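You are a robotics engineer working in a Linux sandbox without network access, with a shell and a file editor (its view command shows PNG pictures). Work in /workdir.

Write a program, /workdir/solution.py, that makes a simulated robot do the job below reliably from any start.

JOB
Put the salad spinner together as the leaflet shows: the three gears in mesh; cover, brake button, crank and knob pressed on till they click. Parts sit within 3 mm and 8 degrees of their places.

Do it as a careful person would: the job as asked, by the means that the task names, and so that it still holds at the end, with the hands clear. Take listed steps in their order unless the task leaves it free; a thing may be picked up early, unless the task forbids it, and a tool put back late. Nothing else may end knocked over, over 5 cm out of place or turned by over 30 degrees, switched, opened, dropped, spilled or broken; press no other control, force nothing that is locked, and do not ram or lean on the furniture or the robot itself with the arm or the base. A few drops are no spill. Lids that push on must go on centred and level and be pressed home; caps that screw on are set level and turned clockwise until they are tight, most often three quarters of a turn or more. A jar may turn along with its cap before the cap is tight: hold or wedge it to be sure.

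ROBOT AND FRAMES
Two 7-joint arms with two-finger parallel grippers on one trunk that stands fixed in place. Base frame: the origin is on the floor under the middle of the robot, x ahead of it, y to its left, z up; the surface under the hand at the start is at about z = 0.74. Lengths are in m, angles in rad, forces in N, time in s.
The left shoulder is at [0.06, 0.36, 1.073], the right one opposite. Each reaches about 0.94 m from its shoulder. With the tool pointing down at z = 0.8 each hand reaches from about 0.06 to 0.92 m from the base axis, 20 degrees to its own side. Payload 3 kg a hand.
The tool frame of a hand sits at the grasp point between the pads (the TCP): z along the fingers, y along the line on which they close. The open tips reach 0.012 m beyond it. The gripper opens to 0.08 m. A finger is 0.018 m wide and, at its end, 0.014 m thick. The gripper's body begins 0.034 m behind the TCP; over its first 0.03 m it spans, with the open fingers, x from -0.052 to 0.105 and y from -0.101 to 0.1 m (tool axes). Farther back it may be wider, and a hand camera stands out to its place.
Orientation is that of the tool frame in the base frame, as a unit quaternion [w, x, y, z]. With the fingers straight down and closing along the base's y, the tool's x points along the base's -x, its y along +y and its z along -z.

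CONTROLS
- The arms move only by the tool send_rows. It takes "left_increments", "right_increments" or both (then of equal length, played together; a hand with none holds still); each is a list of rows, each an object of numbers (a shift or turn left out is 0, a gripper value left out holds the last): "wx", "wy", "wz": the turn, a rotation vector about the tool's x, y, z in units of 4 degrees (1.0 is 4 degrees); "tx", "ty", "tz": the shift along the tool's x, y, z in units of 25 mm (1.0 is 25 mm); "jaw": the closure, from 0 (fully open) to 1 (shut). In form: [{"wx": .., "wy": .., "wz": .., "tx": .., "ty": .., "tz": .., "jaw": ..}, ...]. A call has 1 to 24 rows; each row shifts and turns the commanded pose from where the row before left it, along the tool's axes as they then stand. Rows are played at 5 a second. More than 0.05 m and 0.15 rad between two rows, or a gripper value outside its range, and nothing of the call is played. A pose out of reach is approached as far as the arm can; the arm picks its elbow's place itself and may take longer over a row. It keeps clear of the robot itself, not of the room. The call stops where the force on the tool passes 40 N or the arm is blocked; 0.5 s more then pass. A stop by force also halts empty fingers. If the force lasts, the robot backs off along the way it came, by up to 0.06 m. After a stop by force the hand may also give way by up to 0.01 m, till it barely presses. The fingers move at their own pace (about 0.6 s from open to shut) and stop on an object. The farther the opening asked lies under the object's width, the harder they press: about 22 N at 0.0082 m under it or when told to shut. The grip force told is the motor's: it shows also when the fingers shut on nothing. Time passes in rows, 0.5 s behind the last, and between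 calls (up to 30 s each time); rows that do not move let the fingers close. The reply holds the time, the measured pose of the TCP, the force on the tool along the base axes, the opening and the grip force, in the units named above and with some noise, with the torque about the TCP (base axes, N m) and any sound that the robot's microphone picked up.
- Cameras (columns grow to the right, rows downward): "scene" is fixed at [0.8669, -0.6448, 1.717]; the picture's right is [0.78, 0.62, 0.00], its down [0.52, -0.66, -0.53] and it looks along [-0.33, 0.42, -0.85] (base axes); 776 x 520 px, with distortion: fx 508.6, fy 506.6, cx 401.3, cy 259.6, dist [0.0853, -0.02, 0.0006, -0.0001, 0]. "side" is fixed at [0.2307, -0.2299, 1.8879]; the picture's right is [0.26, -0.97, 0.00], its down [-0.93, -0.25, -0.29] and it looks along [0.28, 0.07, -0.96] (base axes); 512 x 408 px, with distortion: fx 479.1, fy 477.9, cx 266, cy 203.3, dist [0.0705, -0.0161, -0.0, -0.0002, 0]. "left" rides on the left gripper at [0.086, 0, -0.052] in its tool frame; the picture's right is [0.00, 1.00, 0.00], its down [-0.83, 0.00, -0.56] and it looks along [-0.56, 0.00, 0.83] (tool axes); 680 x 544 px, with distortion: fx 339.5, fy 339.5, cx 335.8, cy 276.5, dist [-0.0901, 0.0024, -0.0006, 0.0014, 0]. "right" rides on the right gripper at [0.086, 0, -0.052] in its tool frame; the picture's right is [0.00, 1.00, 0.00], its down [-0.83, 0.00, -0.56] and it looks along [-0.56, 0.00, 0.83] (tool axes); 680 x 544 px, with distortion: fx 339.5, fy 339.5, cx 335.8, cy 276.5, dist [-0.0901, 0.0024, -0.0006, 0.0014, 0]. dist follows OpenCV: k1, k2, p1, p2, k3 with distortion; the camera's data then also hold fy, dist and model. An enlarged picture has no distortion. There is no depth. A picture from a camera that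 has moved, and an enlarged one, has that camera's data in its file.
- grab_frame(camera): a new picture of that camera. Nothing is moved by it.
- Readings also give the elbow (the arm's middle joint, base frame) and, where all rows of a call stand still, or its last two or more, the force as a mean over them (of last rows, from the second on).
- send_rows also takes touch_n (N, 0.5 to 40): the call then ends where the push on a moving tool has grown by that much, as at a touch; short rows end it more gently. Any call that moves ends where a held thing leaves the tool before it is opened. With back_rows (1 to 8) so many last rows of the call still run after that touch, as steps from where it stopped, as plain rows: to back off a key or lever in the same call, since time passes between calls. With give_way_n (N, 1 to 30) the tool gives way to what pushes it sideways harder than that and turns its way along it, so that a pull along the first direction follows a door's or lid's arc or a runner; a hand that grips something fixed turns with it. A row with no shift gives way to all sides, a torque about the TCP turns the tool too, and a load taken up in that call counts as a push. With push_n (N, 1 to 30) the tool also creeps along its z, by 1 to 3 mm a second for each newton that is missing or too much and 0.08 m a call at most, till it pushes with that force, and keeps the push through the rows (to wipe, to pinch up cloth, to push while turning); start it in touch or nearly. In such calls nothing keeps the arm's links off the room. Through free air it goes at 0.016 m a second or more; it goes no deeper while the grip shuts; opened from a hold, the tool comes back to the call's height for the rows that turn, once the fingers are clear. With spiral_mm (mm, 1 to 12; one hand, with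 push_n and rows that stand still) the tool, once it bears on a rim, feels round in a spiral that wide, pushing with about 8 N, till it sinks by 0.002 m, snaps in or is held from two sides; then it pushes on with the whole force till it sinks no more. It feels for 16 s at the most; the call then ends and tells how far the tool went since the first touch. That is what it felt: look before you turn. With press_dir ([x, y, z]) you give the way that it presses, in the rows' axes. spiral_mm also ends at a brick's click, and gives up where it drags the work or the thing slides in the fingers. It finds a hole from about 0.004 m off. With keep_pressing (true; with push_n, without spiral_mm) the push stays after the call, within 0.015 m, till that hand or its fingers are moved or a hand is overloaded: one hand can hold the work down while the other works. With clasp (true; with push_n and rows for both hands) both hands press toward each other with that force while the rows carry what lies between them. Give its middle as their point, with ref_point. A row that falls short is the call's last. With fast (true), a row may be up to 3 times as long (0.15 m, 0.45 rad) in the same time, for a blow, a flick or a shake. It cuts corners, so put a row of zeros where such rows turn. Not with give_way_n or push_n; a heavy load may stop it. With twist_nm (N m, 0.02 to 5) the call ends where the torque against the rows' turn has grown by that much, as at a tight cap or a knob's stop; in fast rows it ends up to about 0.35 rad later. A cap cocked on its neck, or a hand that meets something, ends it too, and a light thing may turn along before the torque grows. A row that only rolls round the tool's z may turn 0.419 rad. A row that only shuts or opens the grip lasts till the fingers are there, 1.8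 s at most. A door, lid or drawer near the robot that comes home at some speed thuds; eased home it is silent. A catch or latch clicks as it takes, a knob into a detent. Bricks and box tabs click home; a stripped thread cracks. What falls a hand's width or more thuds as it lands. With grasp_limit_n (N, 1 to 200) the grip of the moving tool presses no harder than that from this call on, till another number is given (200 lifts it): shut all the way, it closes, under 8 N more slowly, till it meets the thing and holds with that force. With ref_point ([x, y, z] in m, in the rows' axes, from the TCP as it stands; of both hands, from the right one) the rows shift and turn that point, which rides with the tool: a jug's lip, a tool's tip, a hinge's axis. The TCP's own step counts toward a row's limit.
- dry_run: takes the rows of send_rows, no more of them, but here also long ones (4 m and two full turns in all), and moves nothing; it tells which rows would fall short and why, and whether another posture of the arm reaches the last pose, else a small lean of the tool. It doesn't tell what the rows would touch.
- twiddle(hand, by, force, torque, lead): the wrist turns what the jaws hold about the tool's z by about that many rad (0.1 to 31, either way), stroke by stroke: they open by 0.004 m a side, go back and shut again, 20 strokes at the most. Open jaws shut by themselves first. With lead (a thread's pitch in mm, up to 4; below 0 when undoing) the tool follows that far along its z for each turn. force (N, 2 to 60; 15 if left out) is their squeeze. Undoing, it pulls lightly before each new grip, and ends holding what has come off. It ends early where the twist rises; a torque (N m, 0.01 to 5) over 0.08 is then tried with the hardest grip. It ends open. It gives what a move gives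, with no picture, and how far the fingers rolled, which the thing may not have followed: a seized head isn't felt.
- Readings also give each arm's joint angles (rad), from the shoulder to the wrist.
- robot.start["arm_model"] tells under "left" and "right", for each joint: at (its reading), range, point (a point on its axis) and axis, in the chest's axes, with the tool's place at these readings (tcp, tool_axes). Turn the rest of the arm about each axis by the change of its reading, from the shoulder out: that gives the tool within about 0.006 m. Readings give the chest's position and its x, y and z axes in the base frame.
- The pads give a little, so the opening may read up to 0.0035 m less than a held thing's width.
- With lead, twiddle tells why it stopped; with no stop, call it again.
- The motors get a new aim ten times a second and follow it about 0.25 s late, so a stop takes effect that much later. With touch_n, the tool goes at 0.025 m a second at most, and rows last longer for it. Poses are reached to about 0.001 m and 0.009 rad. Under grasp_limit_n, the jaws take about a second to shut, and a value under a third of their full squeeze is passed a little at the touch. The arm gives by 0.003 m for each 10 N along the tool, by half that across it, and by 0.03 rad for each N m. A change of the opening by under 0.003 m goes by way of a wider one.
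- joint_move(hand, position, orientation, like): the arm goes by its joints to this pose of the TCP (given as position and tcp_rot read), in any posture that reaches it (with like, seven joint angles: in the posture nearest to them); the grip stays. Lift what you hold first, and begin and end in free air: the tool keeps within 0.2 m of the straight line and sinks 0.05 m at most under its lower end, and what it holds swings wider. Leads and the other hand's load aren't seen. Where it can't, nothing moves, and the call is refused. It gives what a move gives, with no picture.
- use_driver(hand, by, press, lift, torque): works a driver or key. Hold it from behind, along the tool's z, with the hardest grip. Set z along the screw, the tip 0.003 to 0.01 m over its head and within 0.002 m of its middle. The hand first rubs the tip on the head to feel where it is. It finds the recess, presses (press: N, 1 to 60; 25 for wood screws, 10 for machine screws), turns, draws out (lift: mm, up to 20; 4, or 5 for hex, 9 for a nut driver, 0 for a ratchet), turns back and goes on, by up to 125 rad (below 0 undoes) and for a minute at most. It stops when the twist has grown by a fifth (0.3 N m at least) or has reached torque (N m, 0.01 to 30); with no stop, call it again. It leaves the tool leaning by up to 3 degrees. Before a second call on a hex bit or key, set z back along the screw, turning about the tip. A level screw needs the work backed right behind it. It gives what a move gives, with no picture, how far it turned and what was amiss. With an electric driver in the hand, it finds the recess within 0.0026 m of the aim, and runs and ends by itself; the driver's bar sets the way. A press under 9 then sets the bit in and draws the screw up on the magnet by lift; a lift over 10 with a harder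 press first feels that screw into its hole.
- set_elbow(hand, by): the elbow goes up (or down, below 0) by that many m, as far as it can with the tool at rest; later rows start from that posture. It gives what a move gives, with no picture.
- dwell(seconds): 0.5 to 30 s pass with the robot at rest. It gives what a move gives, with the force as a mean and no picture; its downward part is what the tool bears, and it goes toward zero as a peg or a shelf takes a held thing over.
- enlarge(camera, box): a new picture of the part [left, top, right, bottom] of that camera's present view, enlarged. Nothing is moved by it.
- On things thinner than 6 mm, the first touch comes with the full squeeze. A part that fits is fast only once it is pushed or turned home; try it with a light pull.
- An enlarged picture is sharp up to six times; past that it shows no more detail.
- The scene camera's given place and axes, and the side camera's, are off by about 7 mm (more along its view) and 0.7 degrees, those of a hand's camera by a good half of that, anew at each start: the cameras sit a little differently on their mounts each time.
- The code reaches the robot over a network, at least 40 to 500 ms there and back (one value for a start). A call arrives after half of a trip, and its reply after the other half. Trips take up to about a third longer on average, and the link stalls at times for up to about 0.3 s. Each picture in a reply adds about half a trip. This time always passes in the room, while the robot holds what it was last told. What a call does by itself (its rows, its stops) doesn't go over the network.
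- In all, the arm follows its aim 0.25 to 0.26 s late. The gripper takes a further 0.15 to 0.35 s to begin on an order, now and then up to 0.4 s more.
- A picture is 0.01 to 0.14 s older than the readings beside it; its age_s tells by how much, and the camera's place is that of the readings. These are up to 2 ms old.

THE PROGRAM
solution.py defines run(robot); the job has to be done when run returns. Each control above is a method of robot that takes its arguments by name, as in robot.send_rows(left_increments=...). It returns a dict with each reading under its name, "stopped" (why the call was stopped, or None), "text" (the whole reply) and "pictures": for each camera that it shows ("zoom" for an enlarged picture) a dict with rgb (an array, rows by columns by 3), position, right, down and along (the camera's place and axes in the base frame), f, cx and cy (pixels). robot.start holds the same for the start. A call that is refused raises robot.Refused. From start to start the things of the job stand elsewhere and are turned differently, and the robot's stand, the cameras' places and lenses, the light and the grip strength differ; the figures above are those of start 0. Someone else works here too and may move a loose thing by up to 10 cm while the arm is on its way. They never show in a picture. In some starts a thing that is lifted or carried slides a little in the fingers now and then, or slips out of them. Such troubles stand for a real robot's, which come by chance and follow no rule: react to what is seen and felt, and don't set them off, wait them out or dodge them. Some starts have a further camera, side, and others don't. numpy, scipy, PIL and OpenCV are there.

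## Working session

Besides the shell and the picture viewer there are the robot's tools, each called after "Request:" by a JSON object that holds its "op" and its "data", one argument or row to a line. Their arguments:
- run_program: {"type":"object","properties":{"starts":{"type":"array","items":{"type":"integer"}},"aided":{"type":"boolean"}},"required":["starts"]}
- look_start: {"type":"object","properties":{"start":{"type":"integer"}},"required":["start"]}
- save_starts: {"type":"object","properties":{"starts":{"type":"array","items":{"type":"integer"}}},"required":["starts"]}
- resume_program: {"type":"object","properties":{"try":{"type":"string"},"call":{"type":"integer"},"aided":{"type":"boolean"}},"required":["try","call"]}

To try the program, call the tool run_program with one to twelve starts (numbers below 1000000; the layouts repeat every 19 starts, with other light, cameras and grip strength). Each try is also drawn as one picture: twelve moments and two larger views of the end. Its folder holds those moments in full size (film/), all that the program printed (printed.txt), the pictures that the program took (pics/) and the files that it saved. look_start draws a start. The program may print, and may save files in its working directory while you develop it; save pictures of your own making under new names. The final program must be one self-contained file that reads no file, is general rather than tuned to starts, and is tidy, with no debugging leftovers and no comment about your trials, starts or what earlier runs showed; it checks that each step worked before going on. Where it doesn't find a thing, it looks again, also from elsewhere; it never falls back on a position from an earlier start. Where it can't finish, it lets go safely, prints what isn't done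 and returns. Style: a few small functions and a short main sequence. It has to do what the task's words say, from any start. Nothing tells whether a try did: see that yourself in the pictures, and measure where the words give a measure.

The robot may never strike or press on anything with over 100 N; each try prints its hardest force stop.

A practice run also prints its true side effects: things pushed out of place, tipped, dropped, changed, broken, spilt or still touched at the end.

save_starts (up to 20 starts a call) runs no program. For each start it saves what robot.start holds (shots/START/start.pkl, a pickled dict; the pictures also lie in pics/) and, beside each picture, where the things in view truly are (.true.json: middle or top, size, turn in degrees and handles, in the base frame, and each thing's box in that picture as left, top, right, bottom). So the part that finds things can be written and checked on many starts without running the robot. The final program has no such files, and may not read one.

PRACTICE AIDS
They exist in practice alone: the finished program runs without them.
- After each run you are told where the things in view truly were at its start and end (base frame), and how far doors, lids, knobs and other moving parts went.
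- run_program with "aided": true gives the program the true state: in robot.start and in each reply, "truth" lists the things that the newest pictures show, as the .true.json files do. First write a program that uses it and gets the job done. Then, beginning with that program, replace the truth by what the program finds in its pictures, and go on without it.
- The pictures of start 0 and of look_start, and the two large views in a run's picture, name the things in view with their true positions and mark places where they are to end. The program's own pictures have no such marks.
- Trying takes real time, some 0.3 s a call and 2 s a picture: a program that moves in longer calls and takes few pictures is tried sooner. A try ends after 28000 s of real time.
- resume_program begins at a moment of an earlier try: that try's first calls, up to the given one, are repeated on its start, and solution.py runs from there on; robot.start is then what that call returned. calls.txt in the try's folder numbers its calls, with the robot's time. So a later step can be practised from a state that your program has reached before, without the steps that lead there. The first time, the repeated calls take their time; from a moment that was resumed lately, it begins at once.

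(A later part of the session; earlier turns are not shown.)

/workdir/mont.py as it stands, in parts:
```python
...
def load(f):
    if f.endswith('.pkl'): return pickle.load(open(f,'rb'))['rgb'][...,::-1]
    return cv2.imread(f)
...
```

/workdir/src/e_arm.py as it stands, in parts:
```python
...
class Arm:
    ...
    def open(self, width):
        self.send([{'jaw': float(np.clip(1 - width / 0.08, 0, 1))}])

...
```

```bash
cd /workdir && cut -c1-230 runs/008_start3/trace.txt
```

```text
   22 #14   survey done
   22 #14   chart 2 [723.1 -55.3 740. ] yaw 0.0 tilt 0.0
   48 #30   search disc l [582.8 142.7 751.6] yaw 1.6 tilt 0.6 q 0.88 0s | err [-0.9  1.7 -0.5] true tilt 0 yaw -90
   48 #30   calib left [-1.1  2.1 -0.1] [-0.   0.2  0.1] ('disc', '| err [ 0.1 -0.1 -0. ] true tilt 0 yaw -90')
   78 #47   search lid r [ 574.6 -238.8  756.9] yaw -89.6 tilt 0.3 q 0.72 1s | err [-0.5 -1.7  4.4] true tilt 0 yaw -90
   78 #47   calib right [-0.7 -0.2  4.7] [0.  0.2 0.4] ('lid', '| err [-0.  -0.2 -0.2] true tilt 0 yaw -90')
   78 #47   chart 2 [727.2 -57.3 740. ] yaw 1.0 tilt 0.0
   94 #53   search bowl r [546.2 -43.5 740.4] yaw 0.6 tilt 0.1 q 0.52 0s | err [0.2 0.4 0.6] true tilt 0 yaw -89
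  108 #60   search basket l [584.5 362.2 752.4] yaw 45.1 tilt 0.2 q 0.62 1s | err [0.5 0.1 0.3] true tilt 0 yaw -132
  124 #67   search large gear r [451.  133.  752.3] yaw 36.5 tilt 0.1 q 0.59 2s | err [-0.   0.1  0.4] true tilt 0 yaw -144
  139 #74   search idler gear l [385.9 397.  740.5] yaw 29.1 tilt 0.8 q 0.56 1s | err [ 0.8 -0.1  0. ] true tilt 0 yaw 89
  153 #81   search small gear r [ 696.1 -285.1  751.5] yaw 156.6 tilt 90.6 q 0.13 15s | err [ 286.  -738.2    7.4] true tilt 0 yaw -47
  179 #88   search small gear l [412.3 449.1 740.7] yaw 132.9 tilt 1.4 q 0.45 14s | err [0.2 0.  1.2] true tilt 0 yaw -47
  206 #95   search brake button r [ 696.2 -287.   739.6] yaw -1.9 tilt 1.1 q 0.77 0s | err [ 0.4 -0.1 -0.3] true tilt 0 yaw -25
  214 #101  search cover r [ 644.7 -428.4  752.3] yaw 103.8 tilt 0.3 q 0.50 1s | err [-0.4 -0.4  0.4] true tilt 0 yaw 104
  224 #107  search crank r [347.  -38.  740.2] yaw 19.4 tilt 0.2 q 0.81 1s | err [0.  0.7 0.1] true tilt 0 yaw 19
  234 #113  search knob r [ 518.4 -522.1  740.2] yaw -1.6 tilt 1.3 q 0.71 0s | err [ 0.1 -0.2  0. ] true tilt 0 yaw -57
  234 #113  ===== basket
  234 #113  in place basket False [ 38.4 405.7   3. ] rel yaw 44.5
  239 #115  choose left 140 tool tilt 0 lean 0 head -56 -> [546.2 -43.5 749.4] yaw 30.6 tilt 0.0 head -71 turn 30 [ 0.   0.  57.5] 0s
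  242 #117    fit basket 1 moved [-0.2 -0.3 -0.2] yaw -0.1 tilt 0.4 q 0.57 | err [ 0.5 -0.3  0.1] true tilt 0 yaw -132
  256 #126  picked basket opening 21.2 off [-1.   0.  -0.3]
  263 #129    in hand moved [-0.1  0.3  0.6] [ 0.1  0.  -0.8] q 0.47 | err [ 0.1  0.  -0.2] true tilt 1 yaw -146
  270 #134    pre off [ 0.2 -1.  14.7] [ 0.2 -0.1  0. ]
  274 #135     push touch off [ 0.2  0.3 -1.3] F [0.9, -0.7, 0.2] open 0.0212 stopped in row 16 (left hand): the force on the to
  276 #136     push 2 off [ 0.2  0.3 -1.3] F [-0.13, 0.18, 1.03] open 0.0212 
  276 #136    press True
  288 #145    fit basket 2 moved [-0.4  0.4  0.1] yaw 0.5 tilt 0.2 q 0.65 | err [0.2 0.3 0.1] true tilt 0 yaw -147
  288 #145  in place basket True [-0.1  0.9 -1.2] rel yaw 30.5
  288 #145  ===== disc
  288 #145  in place disc False [ 37.9 183.8 -52.7] rel yaw -32.9
  288 #146  choose left 92 tool tilt 0 lean 0 head -64 -> [546.2 -42.8 804.8] yaw -28.9 tilt 0.0 head -91 turn 300 [ 0.   0.  28.5] 0s
  296 #150    fit disc 1 moved [ 0.4 -0.6  0. ] yaw 0.9 tilt 0.3 q 0.79 | err [ 0.5 -0.6  0. ] true tilt 0 yaw -90
  310 #159  picked disc opening 12.4 off [ 0.1 -0.  -0.6]
  314 #162    in hand moved [-0.7  0.4  0. ] [ 0.3  0.2 -1.7] q 0.67 | err [ 0.2 -0.9 -0.4] true tilt 0 yaw -117
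  317 #164    pre off [-0.  -0.2 15.2] [ 0.1  0.1 -0. ]
  320 #165     push touch off [ 0.1 -0.8  6.3] F [-0.3, 0.1, 0.0] open 0.0124 stopped in row 12 (left hand): the force on the to
  322 #166     push 2 off [ 0.1 -0.9  6.3] F [-0.2, -0.03, 1.31] open 0.0124 
  326 #167     push 3 off [-0.4 -1.   6.2] F [-0.3, -0.6, 3.2] open 0.0124 
  330 #168     push 6 off [-0.1 -1.1  6.1] F [-1.0, -0.5, 6.0] open 0.0124 
  330 #168    press False
  332 #170    in hand moved [-0.  -0.  -0.1] [ 0.  -0.1 -0.7] q 0.68 | err [ 0.3 -0.7 -0.1] true tilt 0 yaw -119
  337 #171    pre off [ 0.2 -0.2 15. ] [-0.1  0.1  0. ]
  341 #172     push touch off [0.9 0.9 1.9] F [0.2, 0.1, -0.2] open 0.0124 stopped in row 15 (left hand): the force on the to
  343 #173     push 2 off [0.8 0.6 1.6] F [-0.34, -1.05, 1.5] open 0.0124 
  343 #173    press True
  354 #182    fit disc 2 moved [-0.8 -0.3 -0.3] yaw -1.5 tilt 0.5 q 0.68 | err [ 0.1  0.2 -0.1] true tilt 0 yaw -90
  354 #182  in place disc True [-0.1  0.2  1.3] rel yaw -31.5
  354 #182  ===== lid
  354 #182  in place lid False [  28.8 -194.4  -69.3] rel yaw -89.5
  360 #184  choose right 48 tool tilt 0 lean 0 head 110 -> [546.1 -42.8 821.6] yaw -90.4 tilt 0.0 head 110 turn 270 [ 0.   0.  22.5] 0s
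  368 #188    fit lid 1 moved [-4.1  0.9  0.3] yaw 0.1 tilt 2.0 q 0.08 | err [75.8 13.2  0.1] true tilt 0 yaw -90
  372 #190  !! transfer lid it is no longer where it was seen
  379 #196    fit disc 2 moved [-0.3 -0.4  0.3] yaw 0.4 tilt 0.1 q 0.66 | err [-0.1 -0.   0.2] true tilt 0 yaw -90
  386 #202  search lid r [ 546.3 -209.7  789.4] yaw 175.8 tilt 149.9 q 0.10 41s | err [50.9 32.5  8. ] true tilt 0 yaw -90
  441 #216  survey done
  452 #222  search lid r [ 495.3 -250.   752.3] yaw -90.2 tilt 0.1 q 0.62 2s | err [ 0.3  0.  -0.2] true tilt 0 yaw -90
  452 #222  in place lid False [ -50.6 -206.9  -69.7] rel yaw -90.2
  452 #223  choose right 57 tool tilt 0 lean 0 head 110 -> [545.9 -43.  822. ] yaw -90.0 tilt 0.0 head 110 turn 270 [ 0.   0.  22.5] 0s
  459 #226    fit lid 1 moved [ 0.2  0.4 -0.1] yaw -0.1 tilt 0.1 q 0.62 | err [ 0.5  0.4 -0.3] true tilt 0 yaw -90
  472 #235  picked lid opening 21.3 off [-0.3 -0.   0.6]
  476 #237    in hand moved [-0.1  0.1  0.1] [-0.2 -0.   0.2] q 0.63 | err [-0.4 -0.2 -0.2] true tilt 0 yaw -90
  482 #242    pre off [-0.3  0.3 33.7] [ 0.3 -0.1 -0. ]
  488 #243     push touch off [0.7 0.5 6.2] F [-0.1, -0.4, -0.9] open 0.0213 
  490 #244     push touch off [0.  0.6 0.2] F [-0.2, -0.5, 0.3] open 0.0213 stopped in row 8 (right hand): the force on the to
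  492 #245     push 2 off [0.1 0.6 0.2] F [-0.08, -0.5, 0.96] open 0.0213 
  492 #245    press True
  503 #254    fit lid 2 moved [ 0.2  0.4 -0.2] yaw 0.3 tilt 0.2 q 0.68 | err [ 0.2  0.8 -0.5] true tilt 0 yaw -90
  503 #254  in place lid True [ 0.3  0.8 -0. ] rel yaw -89.8
  503 #254  ===== small gear
  503 #254  in place small gear False [-133.9  491.3 -101.3] rel yaw -137.1
  508 #256  choose left 53 tool tilt 1 lean 0 head -33 -> [546.2 -42.2 842. ] yaw 90.0 tilt 0.0 head -76 turn 180 [ 0.  0. 13.] 0s
  514 #259    fit small gear 1 moved [ 0.2 -0.  -0.8] yaw 0.1 tilt 0.7 q 0.70 | err [0.5 0.  0.4] true tilt 0 yaw -47
  526 #267     stopped in pick small gear : stopped in row 4 (left hand): the force on the tool changed by as much as was asked; the commanded pose now li
  527 #268  picked small gear opening 24.0 off [ 0.7  0.  -0.6]
  532 #270    in hand moved [-0.6  0.4  0.5] [1.  0.6 0. ] q 0.66 | err [ 0.7 -0.5  0.6] true tilt 1 yaw -90
  532 #271    fit lid 1 moved [ 0.2 -1.2  0.5] yaw -0.1 tilt 0.1 q 0.56 | err [ 0.4 -0.4 -0. ] true tilt 0 yaw -90
  532 #271    fit disc 1 moved [-0.1  0.1 -0.1] yaw -1.6 tilt 0.8 q 0.51 | err [ 0.  -0.8  0.6] true tilt 0 yaw -90
  539 #276    pre off [ 0.8  0.3 15.5] [ 0.1 -0.1 -0.3]
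  543 #277     push touch off [-0.1 -0.  -0. ] F [-0.2, 0.1, 0.2] open 0.024 stopped in row 17 (left hand): the force on the to
  545 #278     push 2 off [-0.1 -0.  -0.1] F [-0.14, 0.06, 2.0] open 0.024 
  545 #278    press True
  556 #287    fit lid 2 moved [-0.7  0.9 -0.2] yaw 0.0 tilt 0.2 q 0.66 | err [-0.3  0.4 -0.2] true tilt 0 yaw -90
  556 #287    fit small gear 2 moved [-0.2  0.4  0.2] yaw 0.7 tilt 1.9 q 0.49 | err [0.  0.1 0.1] true tilt 0 yaw -91
  556 #287  in place small gear True [ 0.4 -0.4  0.3] rel yaw -179.2
  556 #287  ===== idler gear
  556 #287  in place idler gear False [-179.   455.3 -101.7] rel yaw 118.1
  556 #288  choose left 12 tool tilt 1 lean 0 head -41 -> [564.8 -58.3 842.2] yaw 31.0 tilt 0.0 head -39 turn 120 [ 0.  0. 13.] 0s
  566 #291    fit idler gear 1 moved [-0.1  0.  -0.1] yaw 0.3 tilt 0.5 q 0.67 | err [ 0.8 -0.  -0.1] true tilt 0 yaw 89
  579 #300  picked idler gear opening 28.2 off [ 0.3 -0.   0.8]
  583 #302    in hand moved [-0.6  0.4  0.3] [-0.2  0.2 -0. ] q 0.61 | err [ 0.3 -0.3 -0.1] true tilt 0 yaw 91
  583 #303    fit lid 1 moved [0.6 0.  0.3] yaw -0.0 tilt 0.3 q 0.59 | err [0.4 0.5 0. ] true tilt 0 yaw -90
  583 #303    fit small gear 1 moved [-0.2  0.1 -0.2] yaw -0.2 tilt 1.4 q 0.48 | err [0.5 0.2 0.1] true tilt 0 yaw -91
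  590 #308    pre off [ 0.6  0.7 15.2] [ 0.2  0.1 -0. ]
  594 #309     push touch off [-0.2 -0.6 -0.2] F [0.4, 0.1, 1.2] open 0.0282 stopped in row 17 (left hand): the force on the to
  596 #310     push 2 off [ 0.4 -0.6 -0.1] F [-0.1, 0.16, 1.52] open 0.0282 
  596 #310    press True
  608 #319    fit lid 2 moved [ 0.9 -2.4 -0.1] yaw -2.9 tilt 0.2 q 0.64 | err [ 0.3  0.1 -0.1] true tilt 0 yaw -93
  608 #319    fit idler gear 2 moved [-0.3 -2.3 -0. ] yaw -1.9 tilt 0.7 q 0.50 | err [-0.2 -0.1 -0.2] true tilt 0 yaw 89
  608 #319  in place idler gear True [ 0.2  0.5 -0.1] rel yaw 120.9
  608 #319  ===== large gear
  608 #319  in place large gear False [-94.  223.9 -89.9] rel yaw 130.5
  615 #321  choose right 155 tool tilt 0 lean 0 head 78 -> [545.  -90.8 842.3] yaw -4.0 tilt 0.0 head 37 turn 90 [ 0.   0.  23.5] 0s
  624 #325    fit large gear 1 moved [-0.1  0.   0.2] yaw -0.1 tilt 0.1 q 0.61 | err [-0.1  0.1  0.5] true tilt 0 yaw -144
  637 #334  picked large gear opening 12.2 off [0.1 0.  0.3]
  640 #336    in hand moved [ 0.3  0.1 -0.3] [ 0.3 -0.6 -0.3] q 0.47 | err [-0.  -0.1  0.4] true tilt 1 yaw 176
  640 #337    fit lid 1 moved [ 0.1  0.4 -0.3] yaw 0.2 tilt 0.1 q 0.71 | err [ 0.4  0.6 -0.3] true tilt 0 yaw -93
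  640 #337    fit idler gear 1 moved [0. 0. 0.] yaw 0.0 tilt 0.7 q 0.00 | err [-0.   0.4 -0.4] true tilt 0 yaw 89
  647 #342    pre off [-0.2  0.4 14.7] [-0.1 -0.3  0.3]
  649 #343     push touch off [0.3 1.1 9.4] F [-0.6, -0.6, 0.5] open 0.0122 stopped in row 7 (right hand): the force on the to
  652 #344     push 2 off [0.3 0.8 8.9] F [-0.32, -1.24, 1.67] open 0.0122 
  655 #345     push 3 off [-0.1  0.6  0.3] F [-2.3, -2.6, 3.1] open 0.0122 
  655 #345    press True
  668 #355    fit lid 2 moved [-0.4  0.4  0.5] yaw -0.0 tilt 0.0 q 0.68 | err [ 0.  -0.   0.2] true tilt 0 yaw -93
  668 #355    fit large gear 2 moved [-0.4  0.   0.5] yaw -0.0 tilt 0.3 q 0.49 | err [0.7 0.2 0.9] true tilt 0 yaw 176
  668 #355  in place large gear True [-0.1  0.1  0.3] rel yaw 89.9
  668 #355  ===== cover
  668 #355  in place cover False [  99.  -356.4  -79.7] rel yaw -163.5
  668 #356  choose right 140 tool tilt 0 lean 0 head -31 -> [545.7 -72.  832.1] yaw -92.7 tilt 0.0 head 132 turn 0 [-12.1   0.   40. ] 0s
  678 #360    fit cover 1 moved [-0.2  0.4 -0.2] yaw 0.1 tilt 0.6 q 0.57 | err [-0.7 -0.1  0.1] true tilt 0 yaw 104
  691 #369  picked cover opening 25.3 off [0.7 0.  0.4]
  699 #373    in hand moved [-0.2 -0.1  0.5] [ 0.1 -0.   0.1] q 0.52 | err [-0.3  0.1  0.4] true tilt 1 yaw -92
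  699 #374    fit lid 1 moved [-0.3  0.2 -0.6] yaw -0.0 tilt 0.1 q 0.65 | err [-0.3  0.1 -0.5] true tilt 0 yaw -93
  707 #379    pre off [ 0.3 -0.8 29.5] [ 0.3 -0.1  0.2]
  712 #380     push touch off [ 0.3 -0.1  3.3] F [-0.2, -1.0, -0.6] open 0.0253 
  713 #381     HEARD snap
  713 #381     push touch off [ 0.4 -0.5  0.2] F [-0.5, -0.4, -1.2] open 0.0253 stopped in row 3 (right hand): the force on the to
  716 #382     push 4 off [ 0.5 -0.4  0.2] F [-0.7, -1.44, 3.38] open 0.0253 
  716 #382    press True
  728 #392    fit lid 2 moved [ 0.1 -0.3  0.2] yaw -0.0 tilt 0.0 q 0.69 | err [-0.2 -0.1 -0.3] true tilt 0 yaw -93
  728 #392    fit cover 2 moved [-0.4 -0.   0.2] yaw 0.1 tilt 0.1 q 0.60 | err [ 0.4 -0.3 -0.1] true tilt 0 yaw -93
  728 #392  in place cover True [-0.1 -0.2  0.2] rel yaw -0.1
  728 #392  ===== brake button
  728 #392  in place brake button False [ 146.9 -296.8  -92.1] rel yaw 90.8
  728 #393  choose right 55 tool tilt 1 lean 0 head 70 -> [549.3   9.8 831.7] yaw -2.7 tilt 0.0 head 70 turn 90 [ 0.  0. 21.] 0s
  737 #397    fit brake button 1 moved [-0.7 -0.5  0.9] yaw 0.7 tilt 0.5 q 0.82 | err [-0.4 -0.5  0.6] true tilt 0 yaw -25
  750 #406  picked brake button opening 20.7 off [-0.3  0.  -0.6]
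  756 #409    in hand moved [ 0.7  0.  -1. ] [ 0.5 -0.3 -0.5] q 0.72 | err [-0.2 -0.1  0.2] true tilt 1 yaw -26
  756 #410    fit lid 1 moved [-0.2 -0.1 -0.3] yaw 0.0 tilt 0.1 q 0.60 | err [-0.4 -0.3 -0.6] true tilt 0 yaw -93
  762 #415    pre off [ 0.4  0.6 12. ] [-0.1  0.1 -0.2]
  765 #416     HEARD snap
  765 #416     push touch off [-0.5 -0.2  0.4] F [0.1, 0.3, 0.7] open 0.0207 stopped in row 13 (right hand): the force on the t
  768 #417     push 4 off [-0.5 -0.2  0.4] F [-0.62, -1.1, 4.11] open 0.0207 
  768 #417    press True
  780 #427    fit lid 2 moved [-0.1 -0.   0.1] yaw 0.1 tilt 0.1 q 0.71 | err [ 0.5  0.7 -0.5] true tilt 0 yaw -93
  780 #427    fit brake button 2 moved [ 0.7  0.2 -0.5] yaw -1.4 tilt 1.5 q 0.71 | err [ 0.2  0.7 -0.6] true tilt 0 yaw -26
  780 #427  in place brake button True [ 0.5  0.1 -0.2] rel yaw 88.7
  780 #427  ===== crank
  780 #427  in place crank False [-197.2   52.1 -131. ] rel yaw 23.3
  780 #428  choose right 78 tool tilt 0 lean 0 head 214 -> [544.2 -90.1 871.3] yaw -93.8 tilt 0.0 head 101 turn 270 [ 0.  0. 13.] 0s
  793 #433    fit crank 1 moved [-0.5 -0.5 -0.1] yaw -0.2 tilt 0.2 q 0.73 | err [-0.4  0.1 -0. ] true tilt 0 yaw 19
  806 #442  picked crank opening 20.7 off [-0.3  0.   0.7]
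  811 #444    in hand moved [-0.3 -0.   0.1] [ 0.6  0.2 -0.1] q 0.69 | err [-0.   0.5 -0.5] true tilt 0 yaw -94
  811 #445    fit lid 1 moved [ 0.1 -0.1  0.1] yaw -0.0 tilt 0.2 q 0.57 | err [ 0.6  0.6 -0.4] true tilt 0 yaw -93
  811 #445    fit large gear 1 moved [-0.2  0.1  0.1] yaw -0.1 tilt 0.2 q 0.38 | err [ 0.2 -0.1  0.4] true tilt 0 yaw 176
  818 #450    pre off [ 0.1  0.2 15.2] [-0.2 -0.  -0.5]
  822 #451     HEARD snap
  822 #451     push touch off [-0.1 -0.8  0.5] F [-1.0, 0.5, -0.3] open 0.0207 stopped in row 16 (right hand): the force on the t
  824 #452     push 4 off [ 0.1 -0.6 -0. ] F [-0.54, -0.56, 3.3] open 0.0207 
  824 #452    press True
  836 #462    fit lid 2 moved [ 0.2 -0.3  0.2] yaw 0.1 tilt 0.1 q 0.70 | err [ 0.8  0.3 -0.3] true tilt 0 yaw -93
  836 #462    fit large gear 2 moved [ 0.1 -0.3  0. ] yaw 0.0 tilt 0.5 q 0.39 | err [0.5 0.1 0.6] true tilt 0 yaw 176
  836 #462    fit crank 2 moved [ 0.1 -0.   0.4] yaw 0.4 tilt 0.4 q 0.75 | err [0.4 0.3 0.8] true tilt 0 yaw -94
  836 #462  in place crank True [-0.   0.1  0.1] rel yaw -89.8
  836 #462  ===== knob
  836 #462  in place knob False [ -23.9 -395.4 -140. ] rel yaw 92.0
  836 #463  choose right 120 tool tilt 1 lean 0 head 42 -> [ 542.2 -126.7  880.2] yaw -3.6 tilt 0.0 head 40 turn 90 [ 0.   0.  19.5] 0s
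  844 #466    fit knob 1 moved [-0.3  0.1 -0.5] yaw 0.1 tilt 0.2 q 0.72 | err [-0.   0.1 -0.5] true tilt 0 yaw -57
  857 #475  picked knob opening 22.9 off [-0.1 -0.   0.2]
  861 #477    in hand moved [0.4 0.1 0.1] [-0.   1.4 -0.9] q 0.57 | err [-0.4  0.5 -0. ] true tilt 1 yaw -59
  861 #478    fit lid 1 moved [-0.4  0.4  0.2] yaw -0.1 tilt 0.1 q 0.56 | err [ 0.3  0.7 -0. ] true tilt 0 yaw -93
  861 #478    fit crank 1 moved [ 0.2  0.2 -0.1] yaw 0.3 tilt 0.1 q 0.73 | err [0.1 0.8 0.8] true tilt 0 yaw -94
  865 #480    pre off [ 0.2  0.1 21.2] [-0.2 -0.   0. ]
  870 #481     HEARD snap
  870 #481     push touch off [ 0.9 -0.4 -0.4] F [0.1, 0.1, 0.8] open 0.0229 stopped in row 22 (right hand): the force on the t
  872 #482     push 4 off [ 0.9 -0.5 -0.5] F [-0.67, -0.47, 3.56] open 0.0229 
  872 #482    press True
  884 #492    fit lid 2 moved [0.3 0.1 0. ] yaw -0.1 tilt 0.1 q 0.62 | err [ 0.6  0.8 -0. ] true tilt 0 yaw -93
  884 #492    fit crank 2 moved [-1.7 -2.2  0.6] yaw -0.3 tilt 6.1 q 0.61 | err [0.5 0.8 0. ] true tilt 7 yaw -93
  884 #492    fit knob 2 moved [-2.8 -2.6 -1.8] yaw 3.9 tilt 6.3 q 0.65 | err [-0.1 -0.2  0.6] true tilt 7 yaw -60
  884 #492  in place knob False [ 0.3 -0.4 -0.1] rel yaw 94.3
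  884 #493  choose right 150 tool tilt 6 lean 0 head 74 -> [ 539.7 -128.7  877.9] yaw -3.7 tilt 0.0 head 70 turn 90 [ 0.   0.  19.5] 0s
  889 #495    fit knob 1 moved [-0.3  0.5 -0.9] yaw -0.3 tilt 6.5 q 0.65 | err [-0.4  0.2 -0.3] true tilt 7 yaw -60
  902 #504  picked knob opening 23.0 off [0.2 0.  0.6]
  905 #506    in hand moved [0.1 0.3 0.5] [-0.5  0.5  1.2] q 0.56 | err [ 0.  -0.7 -0.7] true tilt 1 yaw -64
  905 #507    fit lid 1 moved [ 0.1  4.4 -0.3] yaw 1.5 tilt 0.9 q 0.25 | err [ -1.1   8.  -21.3] true tilt 7 yaw -97
  905 #508  choose right 1 tool tilt 0 lean 0 head 69 -> [ 435.9 -201.9  752.1] yaw -12.9 tilt 0.4 head 60 turn None [ 0.   0.2 20.1] 0s
  908 #509     HEARD pop
  912 #511     stopped in set_down knob : stopped in row 6 (right hand): the force on the tool changed by as much as was asked; the commanded pose now l
  916 #513  !! transfer knob the spinner is no longer where it was seen
  924 #520    fit lid 2 moved [-0.8  0.8 -2.6] yaw 1.4 tilt 2.4 q 0.18 | err [77.9 64.3 11.3] true tilt 50 yaw -98
  931 #526  search lid r [536.8 -62.5 824.1] yaw -51.8 tilt 156.6 q 0.22 42s | err [ 71.8  50.  -14.1] true tilt 50 yaw -98
  985 #540  survey done
  997 #546  search lid l [616.3  68.1 768.8] yaw -29.6 tilt 135.7 q 0.10 44s | err [159.1 176.1 -66.3] true tilt 50 yaw -98
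 1035 #552  search lid l [519.3 156.5 782.2] yaw -177.2 tilt 134.9 q 0.08 41s | err [ 40.4 264.3 -52.8] true tilt 50 yaw -98
 1075 #559  search lid r [ 226.3 -430.6  733.4] yaw 77.0 tilt 88.7 q 0.16 41s | err [-257.2 -323.7  -90.2] true tilt 50 yaw -98
 1134 #573  survey done
 1145 #579  search lid r [ 676.2 -242.9  743.7] yaw -36.0 tilt 105.7 q 0.22 42s | err [ 193.2 -135.9  -84.5] true tilt 50 yaw -98
 1183 #585  search lid r [ 562.9 -249.7  753.7] yaw 131.5 tilt 105.2 q 0.10 43s | err [  80.  -141.6  -74.3] true tilt 50 yaw -98
 1224 #592  search lid l [434.6 150.4 740.3] yaw 28.6 tilt 122.1 q 0.10 42s | err [-20.4 259.4 -92. ] true tilt 50 yaw -98
 1266 #599  search lid r [1003.7 -123.7  678.7] yaw -154.3 tilt 75.5 q 0.17 45s | err [ 529.5   -3.  -141.4] true tilt 50 yaw -98
 1308 #606  search lid l [272.7 393.1 758.1] yaw -68.7 tilt 95.4 q 0.15 42s | err [-179.9  500.3  -67.4] true tilt 50 yaw -98
 1308 #606  !! find lid the lid is nowhere to be seen
 1308 #606  !! inspect knob the lid is nowhere to be seen
 1343 #607  END real 1774
```

View /workdir/runs/008_start3/film.png

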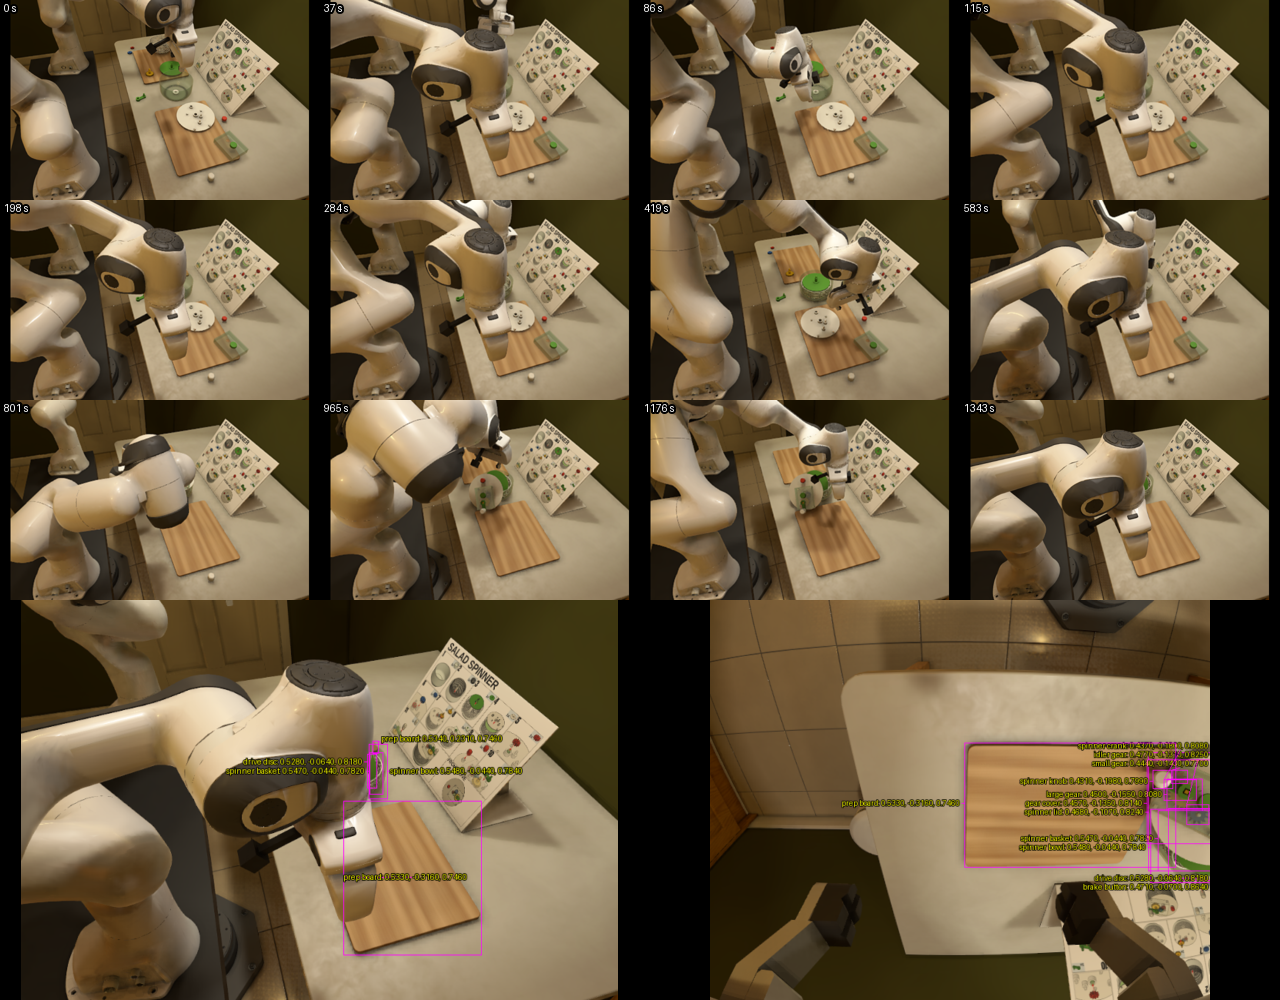

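```bash
cd /workdir && for s in 6 0 1; do echo "--- $s"; awk '/===== crank/{p=1} p' runs/008_start$s/trace.txt | cut -c1-170 | grep -v "search lid" | head -44 | tail -n +5; done; python3 - <<'E'
import pickle
for s,c in ((3,492),):
    L=pickle.load(open(f'runs/008_start{s}/log.pkl','rb'))
    for i in (462,478,481,482,484,486,492):
        print(i,L[i][0])
        for t in L[i][2].get('truth',[]):
            if t['name'] in('large gear','spinner crank','spinner knob','gear cover','spinner lid'): print('  ',{k:v for k,v in t.items() if k in('name','centre','yaw','tilt','foot_top_z')})
E
```

```text
--- 6
  790 #443  picked crank opening 20.5 off [0.1 0.  1. ]
  797 #446    in hand moved [-0.1  0.  -0.6] [0.6 0.3 0.8] q 0.65 | err [ 0.1  0.4 -0.2] true tilt 0 yaw -66
  797 #447    fit lid 1 moved [ 0.1  0.4 -0.5] yaw -0.2 tilt 0.1 q 0.62 | err [-0.4  0.1 -0.8] true tilt 0 yaw -64
  797 #447    fit large gear 1 moved [0.4 0.3 0.1] yaw 0.1 tilt 0.2 q 0.35 | err [-0.1  0.2 -0.3] true tilt 0 yaw -66
  804 #452    pre off [ 0.   0.6 14.4] [0.3 0.  0.2]
  808 #453     HEARD snap
  808 #453     push touch off [-0.3 -0.4  0.9] F [0.7, -0.1, 0.1] open 0.0205 stopped in row 15 (right hand): the force on the t
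  810 #454     push 4 off [0.4 0.4 0.6] F [-1.28, -1.07, 3.81] open 0.0205 
  810 #454    press True
  823 #464    fit lid 2 moved [-0. -0. -0.] yaw 0.1 tilt 0.2 q 0.64 | err [-0.5  0.  -0.8] true tilt 0 yaw -64
  823 #464    fit large gear 2 moved [-0.1  0.1  0.3] yaw 0.2 tilt 1.2 q 0.41 | err [0.1 0.6 0. ] true tilt 0 yaw -65
  823 #464    fit crank 2 moved [-0.4 -0.4  0.2] yaw 0.4 tilt 0.6 q 0.76 | err [0.3 0.1 0.6] true tilt 0 yaw -65
  823 #464  in place crank True [-0.4 -0.3  0.5] rel yaw -89.7
  823 #464  ===== knob
  823 #464  in place knob False [-113.8  -51.6 -127.4] rel yaw 60.4
  823 #465  choose right 28 tool tilt 0 lean 0 head 56 -> [ 669.4 -117.1  880.1] yaw -4.6 tilt 0.0 head 56 turn 60 [ 0.   0.  19.5] 0s
  830 #468    fit knob 1 moved [ 0.3  0.1 -1. ] yaw 0.9 tilt 0.4 q 0.69 | err [-0.   0.4 -0.5] true tilt 0 yaw -89
  844 #477  picked knob opening 22.9 off [-0.9  0.  -0.2]
  847 #479    in hand moved [-0.7  0.4  1. ] [-0.3  0.4  0.1] q 0.54 | err [-0.2  0.3 -0.4] true tilt 0 yaw -90
  847 #480    fit lid 1 moved [-0.5  0.6 -0.1] yaw 0.2 tilt 0.2 q 0.56 | err [-0.9  0.7 -0.9] true tilt 0 yaw -64
  847 #480    fit crank 1 moved [-0.2  0.  -0.6] yaw 0.4 tilt 0.2 q 0.75 | err [-0.   0.8 -0.1] true tilt 0 yaw -65
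  854 #485    pre off [ 1.3  0.4 21.8] [-0.3 -0.1  0.2]
  860 #486     HEARD snap
  860 #486     push touch off [ 0.5 -0.8  0.4] F [-0.2, 0.2, 0.6] open 0.0229 stopped in row 22 (right hand): the force on the t
  862 #487     push 4 off [ 0.7 -0.9  0.2] F [-0.86, -0.37, 3.87] open 0.0229 
  862 #487    press True
  874 #497    fit lid 2 moved [ 0.2 -0.4 -0.1] yaw -0.2 tilt 0.0 q 0.60 | err [-0.8  0.2 -1. ] true tilt 0 yaw -64
  874 #497    fit crank 2 moved [ 0.3 -3.   1. ] yaw -1.3 tilt 4.7 q 0.59 | err [-0.2  0.   0.5] true tilt 6 yaw -65
  874 #497    fit knob 2 moved [-0.8 -3.8 -2.2] yaw -5.9 tilt 5.2 q 0.63 | err [ 0.1 -0.1 -0. ] true tilt 6 yaw -89
  874 #497  in place knob False [ 0.3 -0.  -0.4] rel yaw 55.9
  874 #498  choose right 135 tool tilt 5 lean 0 head 60 -> [ 668.7 -120.8  877.5] yaw -5.5 tilt 0.0 head 65 turn 60 [ 0.   0.  19.5] 0s
  880 #500    fit knob 1 moved [ 0.4  0.4 -0.6] yaw 1.6 tilt 5.3 q 0.70 | err [ 0.6  0.3 -0.6] true tilt 6 yaw -89
  894 #509  picked knob opening 23.5 off [ 0.2 -0.   0.6]
  896 #511    in hand moved [-0.4  0.3 -0.2] [-0.2  0.7  0.7] q 0.59 | err [-0.5 -0.  -0.6] true tilt 0 yaw -85
  896 #512    fit lid 1 moved [-7.5  3.8  0.4] yaw 1.8 tilt 0.7 q 0.22 | err [ -3.1   9.8 -22.5] true tilt 6 yaw -60
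  896 #513  choose right 1 tool tilt 0 lean 0 head 65 -> [ 532. -202.  752.] yaw -10.2 tilt 0.2 head 60 turn None [ 0.1  0.2 20.1] 0s
  900 #514     HEARD pop
  902 #516     stopped in set_down knob : stopped in row 5 (right hand): the force on the tool changed by as much as was asked; the commanded pose now l
  906 #518  !! transfer knob the spinner is no longer where it was seen
  915 #525    fit lid 2 moved [-4.5  0.4 -4.9] yaw 0.3 tilt 1.2 q 0.18 | err [89.  62.8 12.1] true tilt 60 yaw -86
--- 0
  750 #398  picked crank opening 20.8 off [0.8 0.  0.5]
  754 #400    in hand moved [ 0.  0. -0.] [ 1.2  0.2 -0.5] q 0.66 | err [-0.3 -0.3 -0.3] true tilt 1 yaw -87
  754 #401    fit lid 1 moved [ 0.2  0.2 -0.4] yaw 0.0 tilt 0.1 q 0.60 | err [-0.6 -0.6 -0.9] true tilt 0 yaw -89
  754 #401    fit large gear 1 moved [0.1 0.  0. ] yaw 0.2 tilt 0.2 q 0.39 | err [-0.  -0.7 -0.2] true tilt 0 yaw -179
  762 #406    pre off [ 0.2 -1.1 15.9] [-0.   0.2  0.2]
  766 #407     HEARD snap
  766 #407     push touch off [-0.5  0.5  1. ] F [-0.8, -0.6, -0.2] open 0.0208 stopped in row 16 (right hand): the force on the t
  768 #408     push 4 off [-0.1  0.6  0.4] F [-0.56, -0.56, 3.71] open 0.0208 
  768 #408    press True
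  782 #418    fit lid 2 moved [-0.1  0.2  0.2] yaw -0.0 tilt 0.3 q 0.63 | err [ 0.3 -0.4 -0.7] true tilt 0 yaw -89
  782 #418    fit large gear 2 moved [-0.4  0.5  0.1] yaw 0.1 tilt 1.0 q 0.38 | err [-0.3  0.2  0.1] true tilt 0 yaw -178
  782 #418    fit crank 2 moved [-0.3  0.3  0.1] yaw 0.7 tilt 0.5 q 0.68 | err [0.2 0.2 0.4] true tilt 0 yaw -88
  782 #418  in place crank True [-0.1 -0.1  0.2] rel yaw -179.8
  782 #418  ===== knob
  782 #418  in place knob False [ -43.3 -264.7 -127.4] rel yaw 87.4
  782 #419  choose right 120 tool tilt 1 lean 0 head 41 -> [ 600.  -182.8  879.8] yaw 2.3 tilt 0.0 head 44 turn 90 [ 0.   0.  19.5] 0s
  792 #424    fit knob 1 moved [-0.1 -0.6 -0.7] yaw 1.4 tilt 0.3 q 0.70 | err [-0.4 -0.  -0.4] true tilt 0 yaw 38
  807 #433  picked knob opening 23.6 off [-0.2  0.   0.1]
  810 #435    in hand moved [0.4 0.3 0.6] [ 0.   1.7 -0.3] q 0.55 | err [-0.4  0.6 -0.1] true tilt 2 yaw 41
  810 #436    fit lid 1 moved [-0.2  0.4  0. ] yaw -0.2 tilt 0.1 q 0.57 | err [ 0.1  0.  -0.6] true tilt 0 yaw -89
  810 #436    fit crank 1 moved [-0.1  0.1 -0.4] yaw 0.8 tilt 0.1 q 0.74 | err [ 0.2  0.7 -0.1] true tilt 0 yaw -88
  816 #439    pre off [ 0.  -0.1 21.1] [ 0.2 -0.1  0.1]
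  819 #440     push touch off [ 0.8  0.7 13.7] F [0.4, -0.6, 0.6] open 0.0236 stopped in row 9 (right hand): the force on the to
  821 #441     push 4 off [0.7 0.7 1.4] F [-0.04, -0.35, 0.2] open 0.0236 
  824 #442     HEARD snap
  824 #442     push 7 off [ 1.   0.3 -0. ] F [-0.58, -3.12, 6.0] open 0.0236 
  824 #442    press True
  838 #452    fit lid 2 moved [ 0.1  0.1 -0.3] yaw 0.1 tilt 0.1 q 0.62 | err [ 0.2  0.1 -0.9] true tilt 0 yaw -89
  838 #452    fit crank 2 moved [-1.7 -2.   0.5] yaw 8.0 tilt 8.0 q 0.45 | err [ 2.2  0.7 -1.7] true tilt 7 yaw -87
  838 #452    fit knob 2 moved [-2.8 -3.7 -2. ] yaw 4.5 tilt 6.5 q 0.64 | err [ 0.2  0.1 -0.1] true tilt 7 yaw 40
  838 #452  in place knob False [-4.9 -1.4  1.5] rel yaw 86.5
  838 #453  choose right 149 tool tilt 6 lean 0 head 63 -> [ 603.2 -184.3  875.7] yaw 10.9 tilt 0.0 head 66 turn 90 [ 0.   0.  19.5] 0s
  843 #455    fit knob 1 moved [-0.1 -0.  -0.4] yaw 1.4 tilt 6.0 q 0.73 | err [ 0.3  0.1 -0.5] true tilt 7 yaw 40
  854 #461  picked knob opening 23.5 off [ 0.2 -0.   1.9]
  856 #463    in hand moved [ 1.9  0.2 -1.2] [ 1.1 -4.7  0.1] q 0.34 | err [-1.9 -1.9  0.6] true tilt 9 yaw 42
  856 #464    fit lid 1 moved [ 2.8 -2.2 -0. ] yaw 2.3 tilt 1.8 q 0.22 | err [  5.7   9.3 -11.9] true tilt 9 yaw -88
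  856 #465  choose right 1 tool tilt 1 lean 0 head 66 -> [613.8  30.8 754.5] yaw 64.3 tilt 15.2 head 120 turn None [ 0.1  0.1 21.4] 0s
  860 #466     HEARD pop, pop
  860 #466     stopped in set_down knob : stopped in row 11 (right hand): the held thing left the tool; the commanded pose is now the measured one
  864 #468  !! transfer knob the spinner is no longer where it was seen
--- 1
  688 #407  picked crank opening 20.5 off [ 0.2 -0.   0.2]
  692 #409    in hand moved [ 0.5 -0.1 -0.1] [-0.9  0.4 -0.1] q 0.74 | err [-0.9 -0.2  0.5] true tilt 0 yaw -58
  692 #410    fit lid 1 moved [-0.5 -0.5 -0.3] yaw -0.2 tilt 0.0 q 0.65 | err [-0.3 -1.  -0.9] true tilt 0 yaw -58
  692 #410    fit large gear 1 moved [-0.2 -0.2 -0.1] yaw -0.5 tilt 0.4 q 0.49 | err [-0.5 -1.1 -0.3] true tilt 0 yaw 32
  696 #413    pre off [ 0.3  0.2 14.9] [-0.   0.1  0.2]
  700 #414     HEARD snap
  700 #414     push touch off [ 0.8 -0.2  1.1] F [-0.1, -0.4, -0.1] open 0.0204 stopped in row 16 (left hand): the force on the to
  702 #415     push 4 off [ 1.  -0.4  0.8] F [-0.98, 0.99, 3.33] open 0.0204 
  702 #415    press True
  714 #425    fit lid 2 moved [ 0.8 -0.6 -0.3] yaw -0.2 tilt 0.0 q 0.67 | err [ 0.5 -0.6 -1.2] true tilt 0 yaw -59
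  714 #425    fit large gear 2 moved [ 0.2 -0.8 -0.1] yaw 0.3 tilt 0.2 q 0.44 | err [ 0.4 -0.4 -0.7] true tilt 0 yaw 32
  714 #425    fit crank 2 moved [-0.1 -1.  -0.8] yaw -0.3 tilt 0.3 q 0.74 | err [ 0.1 -0.  -0.3] true tilt 0 yaw -59
  714 #425  in place crank True [-0.1 -0.1  0.4] rel yaw -90.7
  714 #425  ===== knob
  714 #425  in place knob False [-207.4 -172.8 -127.3] rel yaw 68.9
  720 #426  choose right 23 None None 0s
  720 #426  choose left 22 None None 0s
  720 #427  choose right 23 tool tilt 30 lean 60 head -9 -> [ 415.7 -238.   742.5] yaw 18.8 tilt 15.0 head 0 turn None [ 2.9 -1.  17.8] 0s
  730 #431    fit knob 1 moved [ 0.8  0.7 -0.6] yaw 0.1 tilt 89.7 q 0.73 | err [ 0.6  0.6 -0.7] true tilt 90 yaw -99
  742 #439     stopped in pick knob : stopped in row 4 (right hand): the force on the tool changed by as much as was asked; the commanded pose now l
  743 #440  picked knob opening 23.3 off [-0.4  0.   0.4]
  751 #442     stopped in set_down knob : stopped in row 15 (right hand): the force on the tool changed by as much as was asked; the commanded pose now 
  764 #451    fit lid 2 moved [-0.3  0.4  0.1] yaw 0.1 tilt 0.2 q 0.61 | err [ 0.2 -0.3 -1. ] true tilt 0 yaw -59
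  764 #451    fit crank 2 moved [0.  0.3 0. ] yaw -0.1 tilt 0.8 q 0.70 | err [-0.2  0.4 -0.2] true tilt 0 yaw -59
  772 #457  search knob r [ 419.1 -237.5  739.4] yaw 0.3 tilt 0.4 q 0.66 0s | err [ 0.1  0.6 -0.7] true tilt 0 yaw -164
  772 #457  in place knob False [-212.5 -171.6 -139.8] rel yaw 59.3
  772 #458  choose right 112 tool tilt 0 lean 0 head 33 -> [631.6 -65.9 879.2] yaw 1.0 tilt 0.0 head 33 turn 60 [ 0.   0.  19.5] 0s
  781 #461    fit knob 1 moved [ 0.3  0.4 -0.1] yaw -2.7 tilt 0.4 q 0.68 | err [ 0.3  0.9 -0.9] true tilt 0 yaw -164
  794 #470  picked knob opening 23.4 off [-0.2  0.  -0.7]
  797 #472    in hand moved [0. 0. 0.] [0. 0. 0.] q 0.27 | err [ 2.7  2.3 16.7] true tilt 3 yaw -158
  797 #473    fit lid 1 moved [-0.3  0.3 -0.4] yaw 0.2 tilt 0.1 q 0.64 | err [-0.2  0.1 -1.4] true tilt 0 yaw -59
  797 #473    fit crank 1 moved [ 0.1 -0.2 -0.1] yaw 1.4 tilt 1.0 q 0.13 | err [-6.1 -1.1 -0.6] true tilt 5 yaw -49
  804 #478    pre off [-0.6  0.2 20.7] [0.2 0.1 0.1]
  806 #479     push touch off [-0.3 -0.5 15.3] F [-1.1, 0.8, 0.9] open 0.0224 stopped in row 9 (right hand): the force on the to
  808 #480     push 4 off [ 0.  -0.1 14.3] F [0.33, -1.11, 3.34] open 0.0224 
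  811 #481     HEARD pop
  811 #481     push 7 off [ 0.5 -0.1 12.8] F [0.34, -1.9, 5.9] open 0.0224 
  814 #482     push 6 off [-0.5 -0.9 12.4] F [-0.6, -1.6, 4.3] open 0.0224 
  817 #483     push 12 off [ 1.1 -1.7 10.1] F [1.03, -3.89, 10.32] open 0.0224 
  817 #483    press False
462 enlarge
   {'name': 'spinner lid', 'centre': [0.546, -0.045, 0.838], 'yaw': -93.0, 'tilt': 0, 'foot_top_z': [0.822, 0.854]}
   {'name': 'large gear', 'centre': [0.544, -0.091, 0.862], 'yaw': 176.0, 'tilt': 0, 'foot_top_z': [0.842, 0.882]}
   {'name': 'gear cover', 'centre': [0.545, -0.073, 0.851], 'yaw': -93.0, 'tilt': 0, 'foot_top_z': [0.832, 0.87]}
   {'name': 'spinner crank', 'centre': [0.543, -0.108, 0.884], 'yaw': -94.0, 'tilt': 0, 'foot_top_z': [0.871, 0.897]}
   {'name': 'spinner knob', 'centre': [0.518, -0.522, 0.754], 'yaw': -57.0, 'tilt': 0, 'foot_top_z': [0.74, 0.768]}
478 enlarge
   {'name': 'spinner lid', 'centre': [0.546, -0.045, 0.838], 'yaw': -93.0, 'tilt': 0, 'foot_top_z': [0.822, 0.854]}
   {'name': 'large gear', 'centre': [0.544, -0.091, 0.862], 'yaw': 176.0, 'tilt': 0, 'foot_top_z': [0.842, 0.882]}
   {'name': 'gear cover', 'centre': [0.545, -0.073, 0.851], 'yaw': -93.0, 'tilt': 0, 'foot_top_z': [0.832, 0.87]}
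   {'name': 'spinner crank', 'centre': [0.543, -0.108, 0.884], 'yaw': -94.0, 'tilt': 0, 'foot_top_z': [0.871, 0.897]}
   {'name': 'spinner knob', 'centre': [0.542, -0.128, 0.925], 'yaw': -59.0, 'tilt': 1, 'foot_top_z': [0.911, 0.939]}
481 send_rows
   {'name': 'spinner lid', 'centre': [0.546, -0.045, 0.838], 'yaw': -93.0, 'tilt': 0, 'foot_top_z': [0.822, 0.854]}
   {'name': 'large gear', 'centre': [0.545, -0.091, 0.862], 'yaw': 177.0, 'tilt': 1, 'foot_top_z': [0.842, 0.883]}
   {'name': 'gear cover', 'centre': [0.545, -0.073, 0.851], 'yaw': -93.0, 'tilt': 0, 'foot_top_z': [0.832, 0.87]}
   {'name': 'spinner crank', 'centre': [0.544, -0.108, 0.884], 'yaw': -93.0, 'tilt': 1, 'foot_top_z': [0.871, 0.898]}
   {'name': 'spinner knob', 'centre': [0.543, -0.127, 0.894], 'yaw': -60.0, 'tilt': 1, 'foot_top_z': [0.879, 0.908]}
482 send_rows
   {'name': 'spinner lid', 'centre': [0.546, -0.045, 0.838], 'yaw': -93.0, 'tilt': 0, 'foot_top_z': [0.822, 0.854]}
   {'name': 'large gear', 'centre': [0.545, -0.091, 0.862], 'yaw': 177.0, 'tilt': 1, 'foot_top_z': [0.842, 0.883]}
   {'name': 'gear cover', 'centre': [0.545, -0.073, 0.851], 'yaw': -93.0, 'tilt': 0, 'foot_top_z': [0.832, 0.87]}
   {'name': 'spinner crank', 'centre': [0.544, -0.108, 0.884], 'yaw': -93.0, 'tilt': 1, 'foot_top_z': [0.871, 0.898]}
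   {'name': 'spinner knob', 'centre': [0.543, -0.127, 0.894], 'yaw': -60.0, 'tilt': 1, 'foot_top_z': [0.879, 0.908]}
484 send_rows
   {'name': 'spinner lid', 'centre': [0.546, -0.045, 0.838], 'yaw': -93.0, 'tilt': 0, 'foot_top_z': [0.822, 0.854]}
   {'name': 'large gear', 'centre': [0.543, -0.092, 0.863], 'yaw': 176.0, 'tilt': 7, 'foot_top_z': [0.839, 0.887]}
   {'name': 'gear cover', 'centre': [0.545, -0.073, 0.851], 'yaw': -93.0, 'tilt': 0, 'foot_top_z': [0.832, 0.87]}
   {'name': 'spinner crank', 'centre': [0.54, -0.111, 0.884], 'yaw': -93.0, 'tilt': 7, 'foot_top_z': [0.867, 0.9]}
   {'name': 'spinner knob', 'centre': [0.539, -0.13, 0.891], 'yaw': -60.0, 'tilt': 7, 'foot_top_z': [0.876, 0.907]}
486 send_rows
   {'name': 'spinner lid', 'centre': [0.546, -0.045, 0.838], 'yaw': -93.0, 'tilt': 0, 'foot_top_z': [0.822, 0.854]}
   {'name': 'large gear', 'centre': [0.543, -0.092, 0.863], 'yaw': 176.0, 'tilt': 7, 'foot_top_z': [0.839, 0.887]}
   {'name': 'gear cover', 'centre': [0.545, -0.073, 0.851], 'yaw': -93.0, 'tilt': 0, 'foot_top_z': [0.832, 0.87]}
   {'name': 'spinner crank', 'centre': [0.54, -0.111, 0.884], 'yaw': -93.0, 'tilt': 7, 'foot_top_z': [0.867, 0.9]}
   {'name': 'spinner knob', 'centre': [0.539, -0.13, 0.891], 'yaw': -60.0, 'tilt': 7, 'foot_top_z': [0.876, 0.907]}
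492 enlarge
   {'name': 'spinner lid', 'centre': [0.546, -0.045, 0.838], 'yaw': -93.0, 'tilt': 0, 'foot_top_z': [0.822, 0.854]}
   {'name': 'large gear', 'centre': [0.543, -0.092, 0.863], 'yaw': 176.0, 'tilt': 7, 'foot_top_z': [0.839, 0.887]}
   {'name': 'gear cover', 'centre': [0.545, -0.073, 0.851], 'yaw': -93.0, 'tilt': 0, 'foot_top_z': [0.832, 0.87]}
   {'name': 'spinner crank', 'centre': [0.54, -0.111, 0.884], 'yaw': -93.0, 'tilt': 7, 'foot_top_z': [0.867, 0.9]}
   {'name': 'spinner knob', 'centre': [0.539, -0.13, 0.891], 'yaw': -60.0, 'tilt': 7, 'foot_top_z': [0.876, 0.907]}
```

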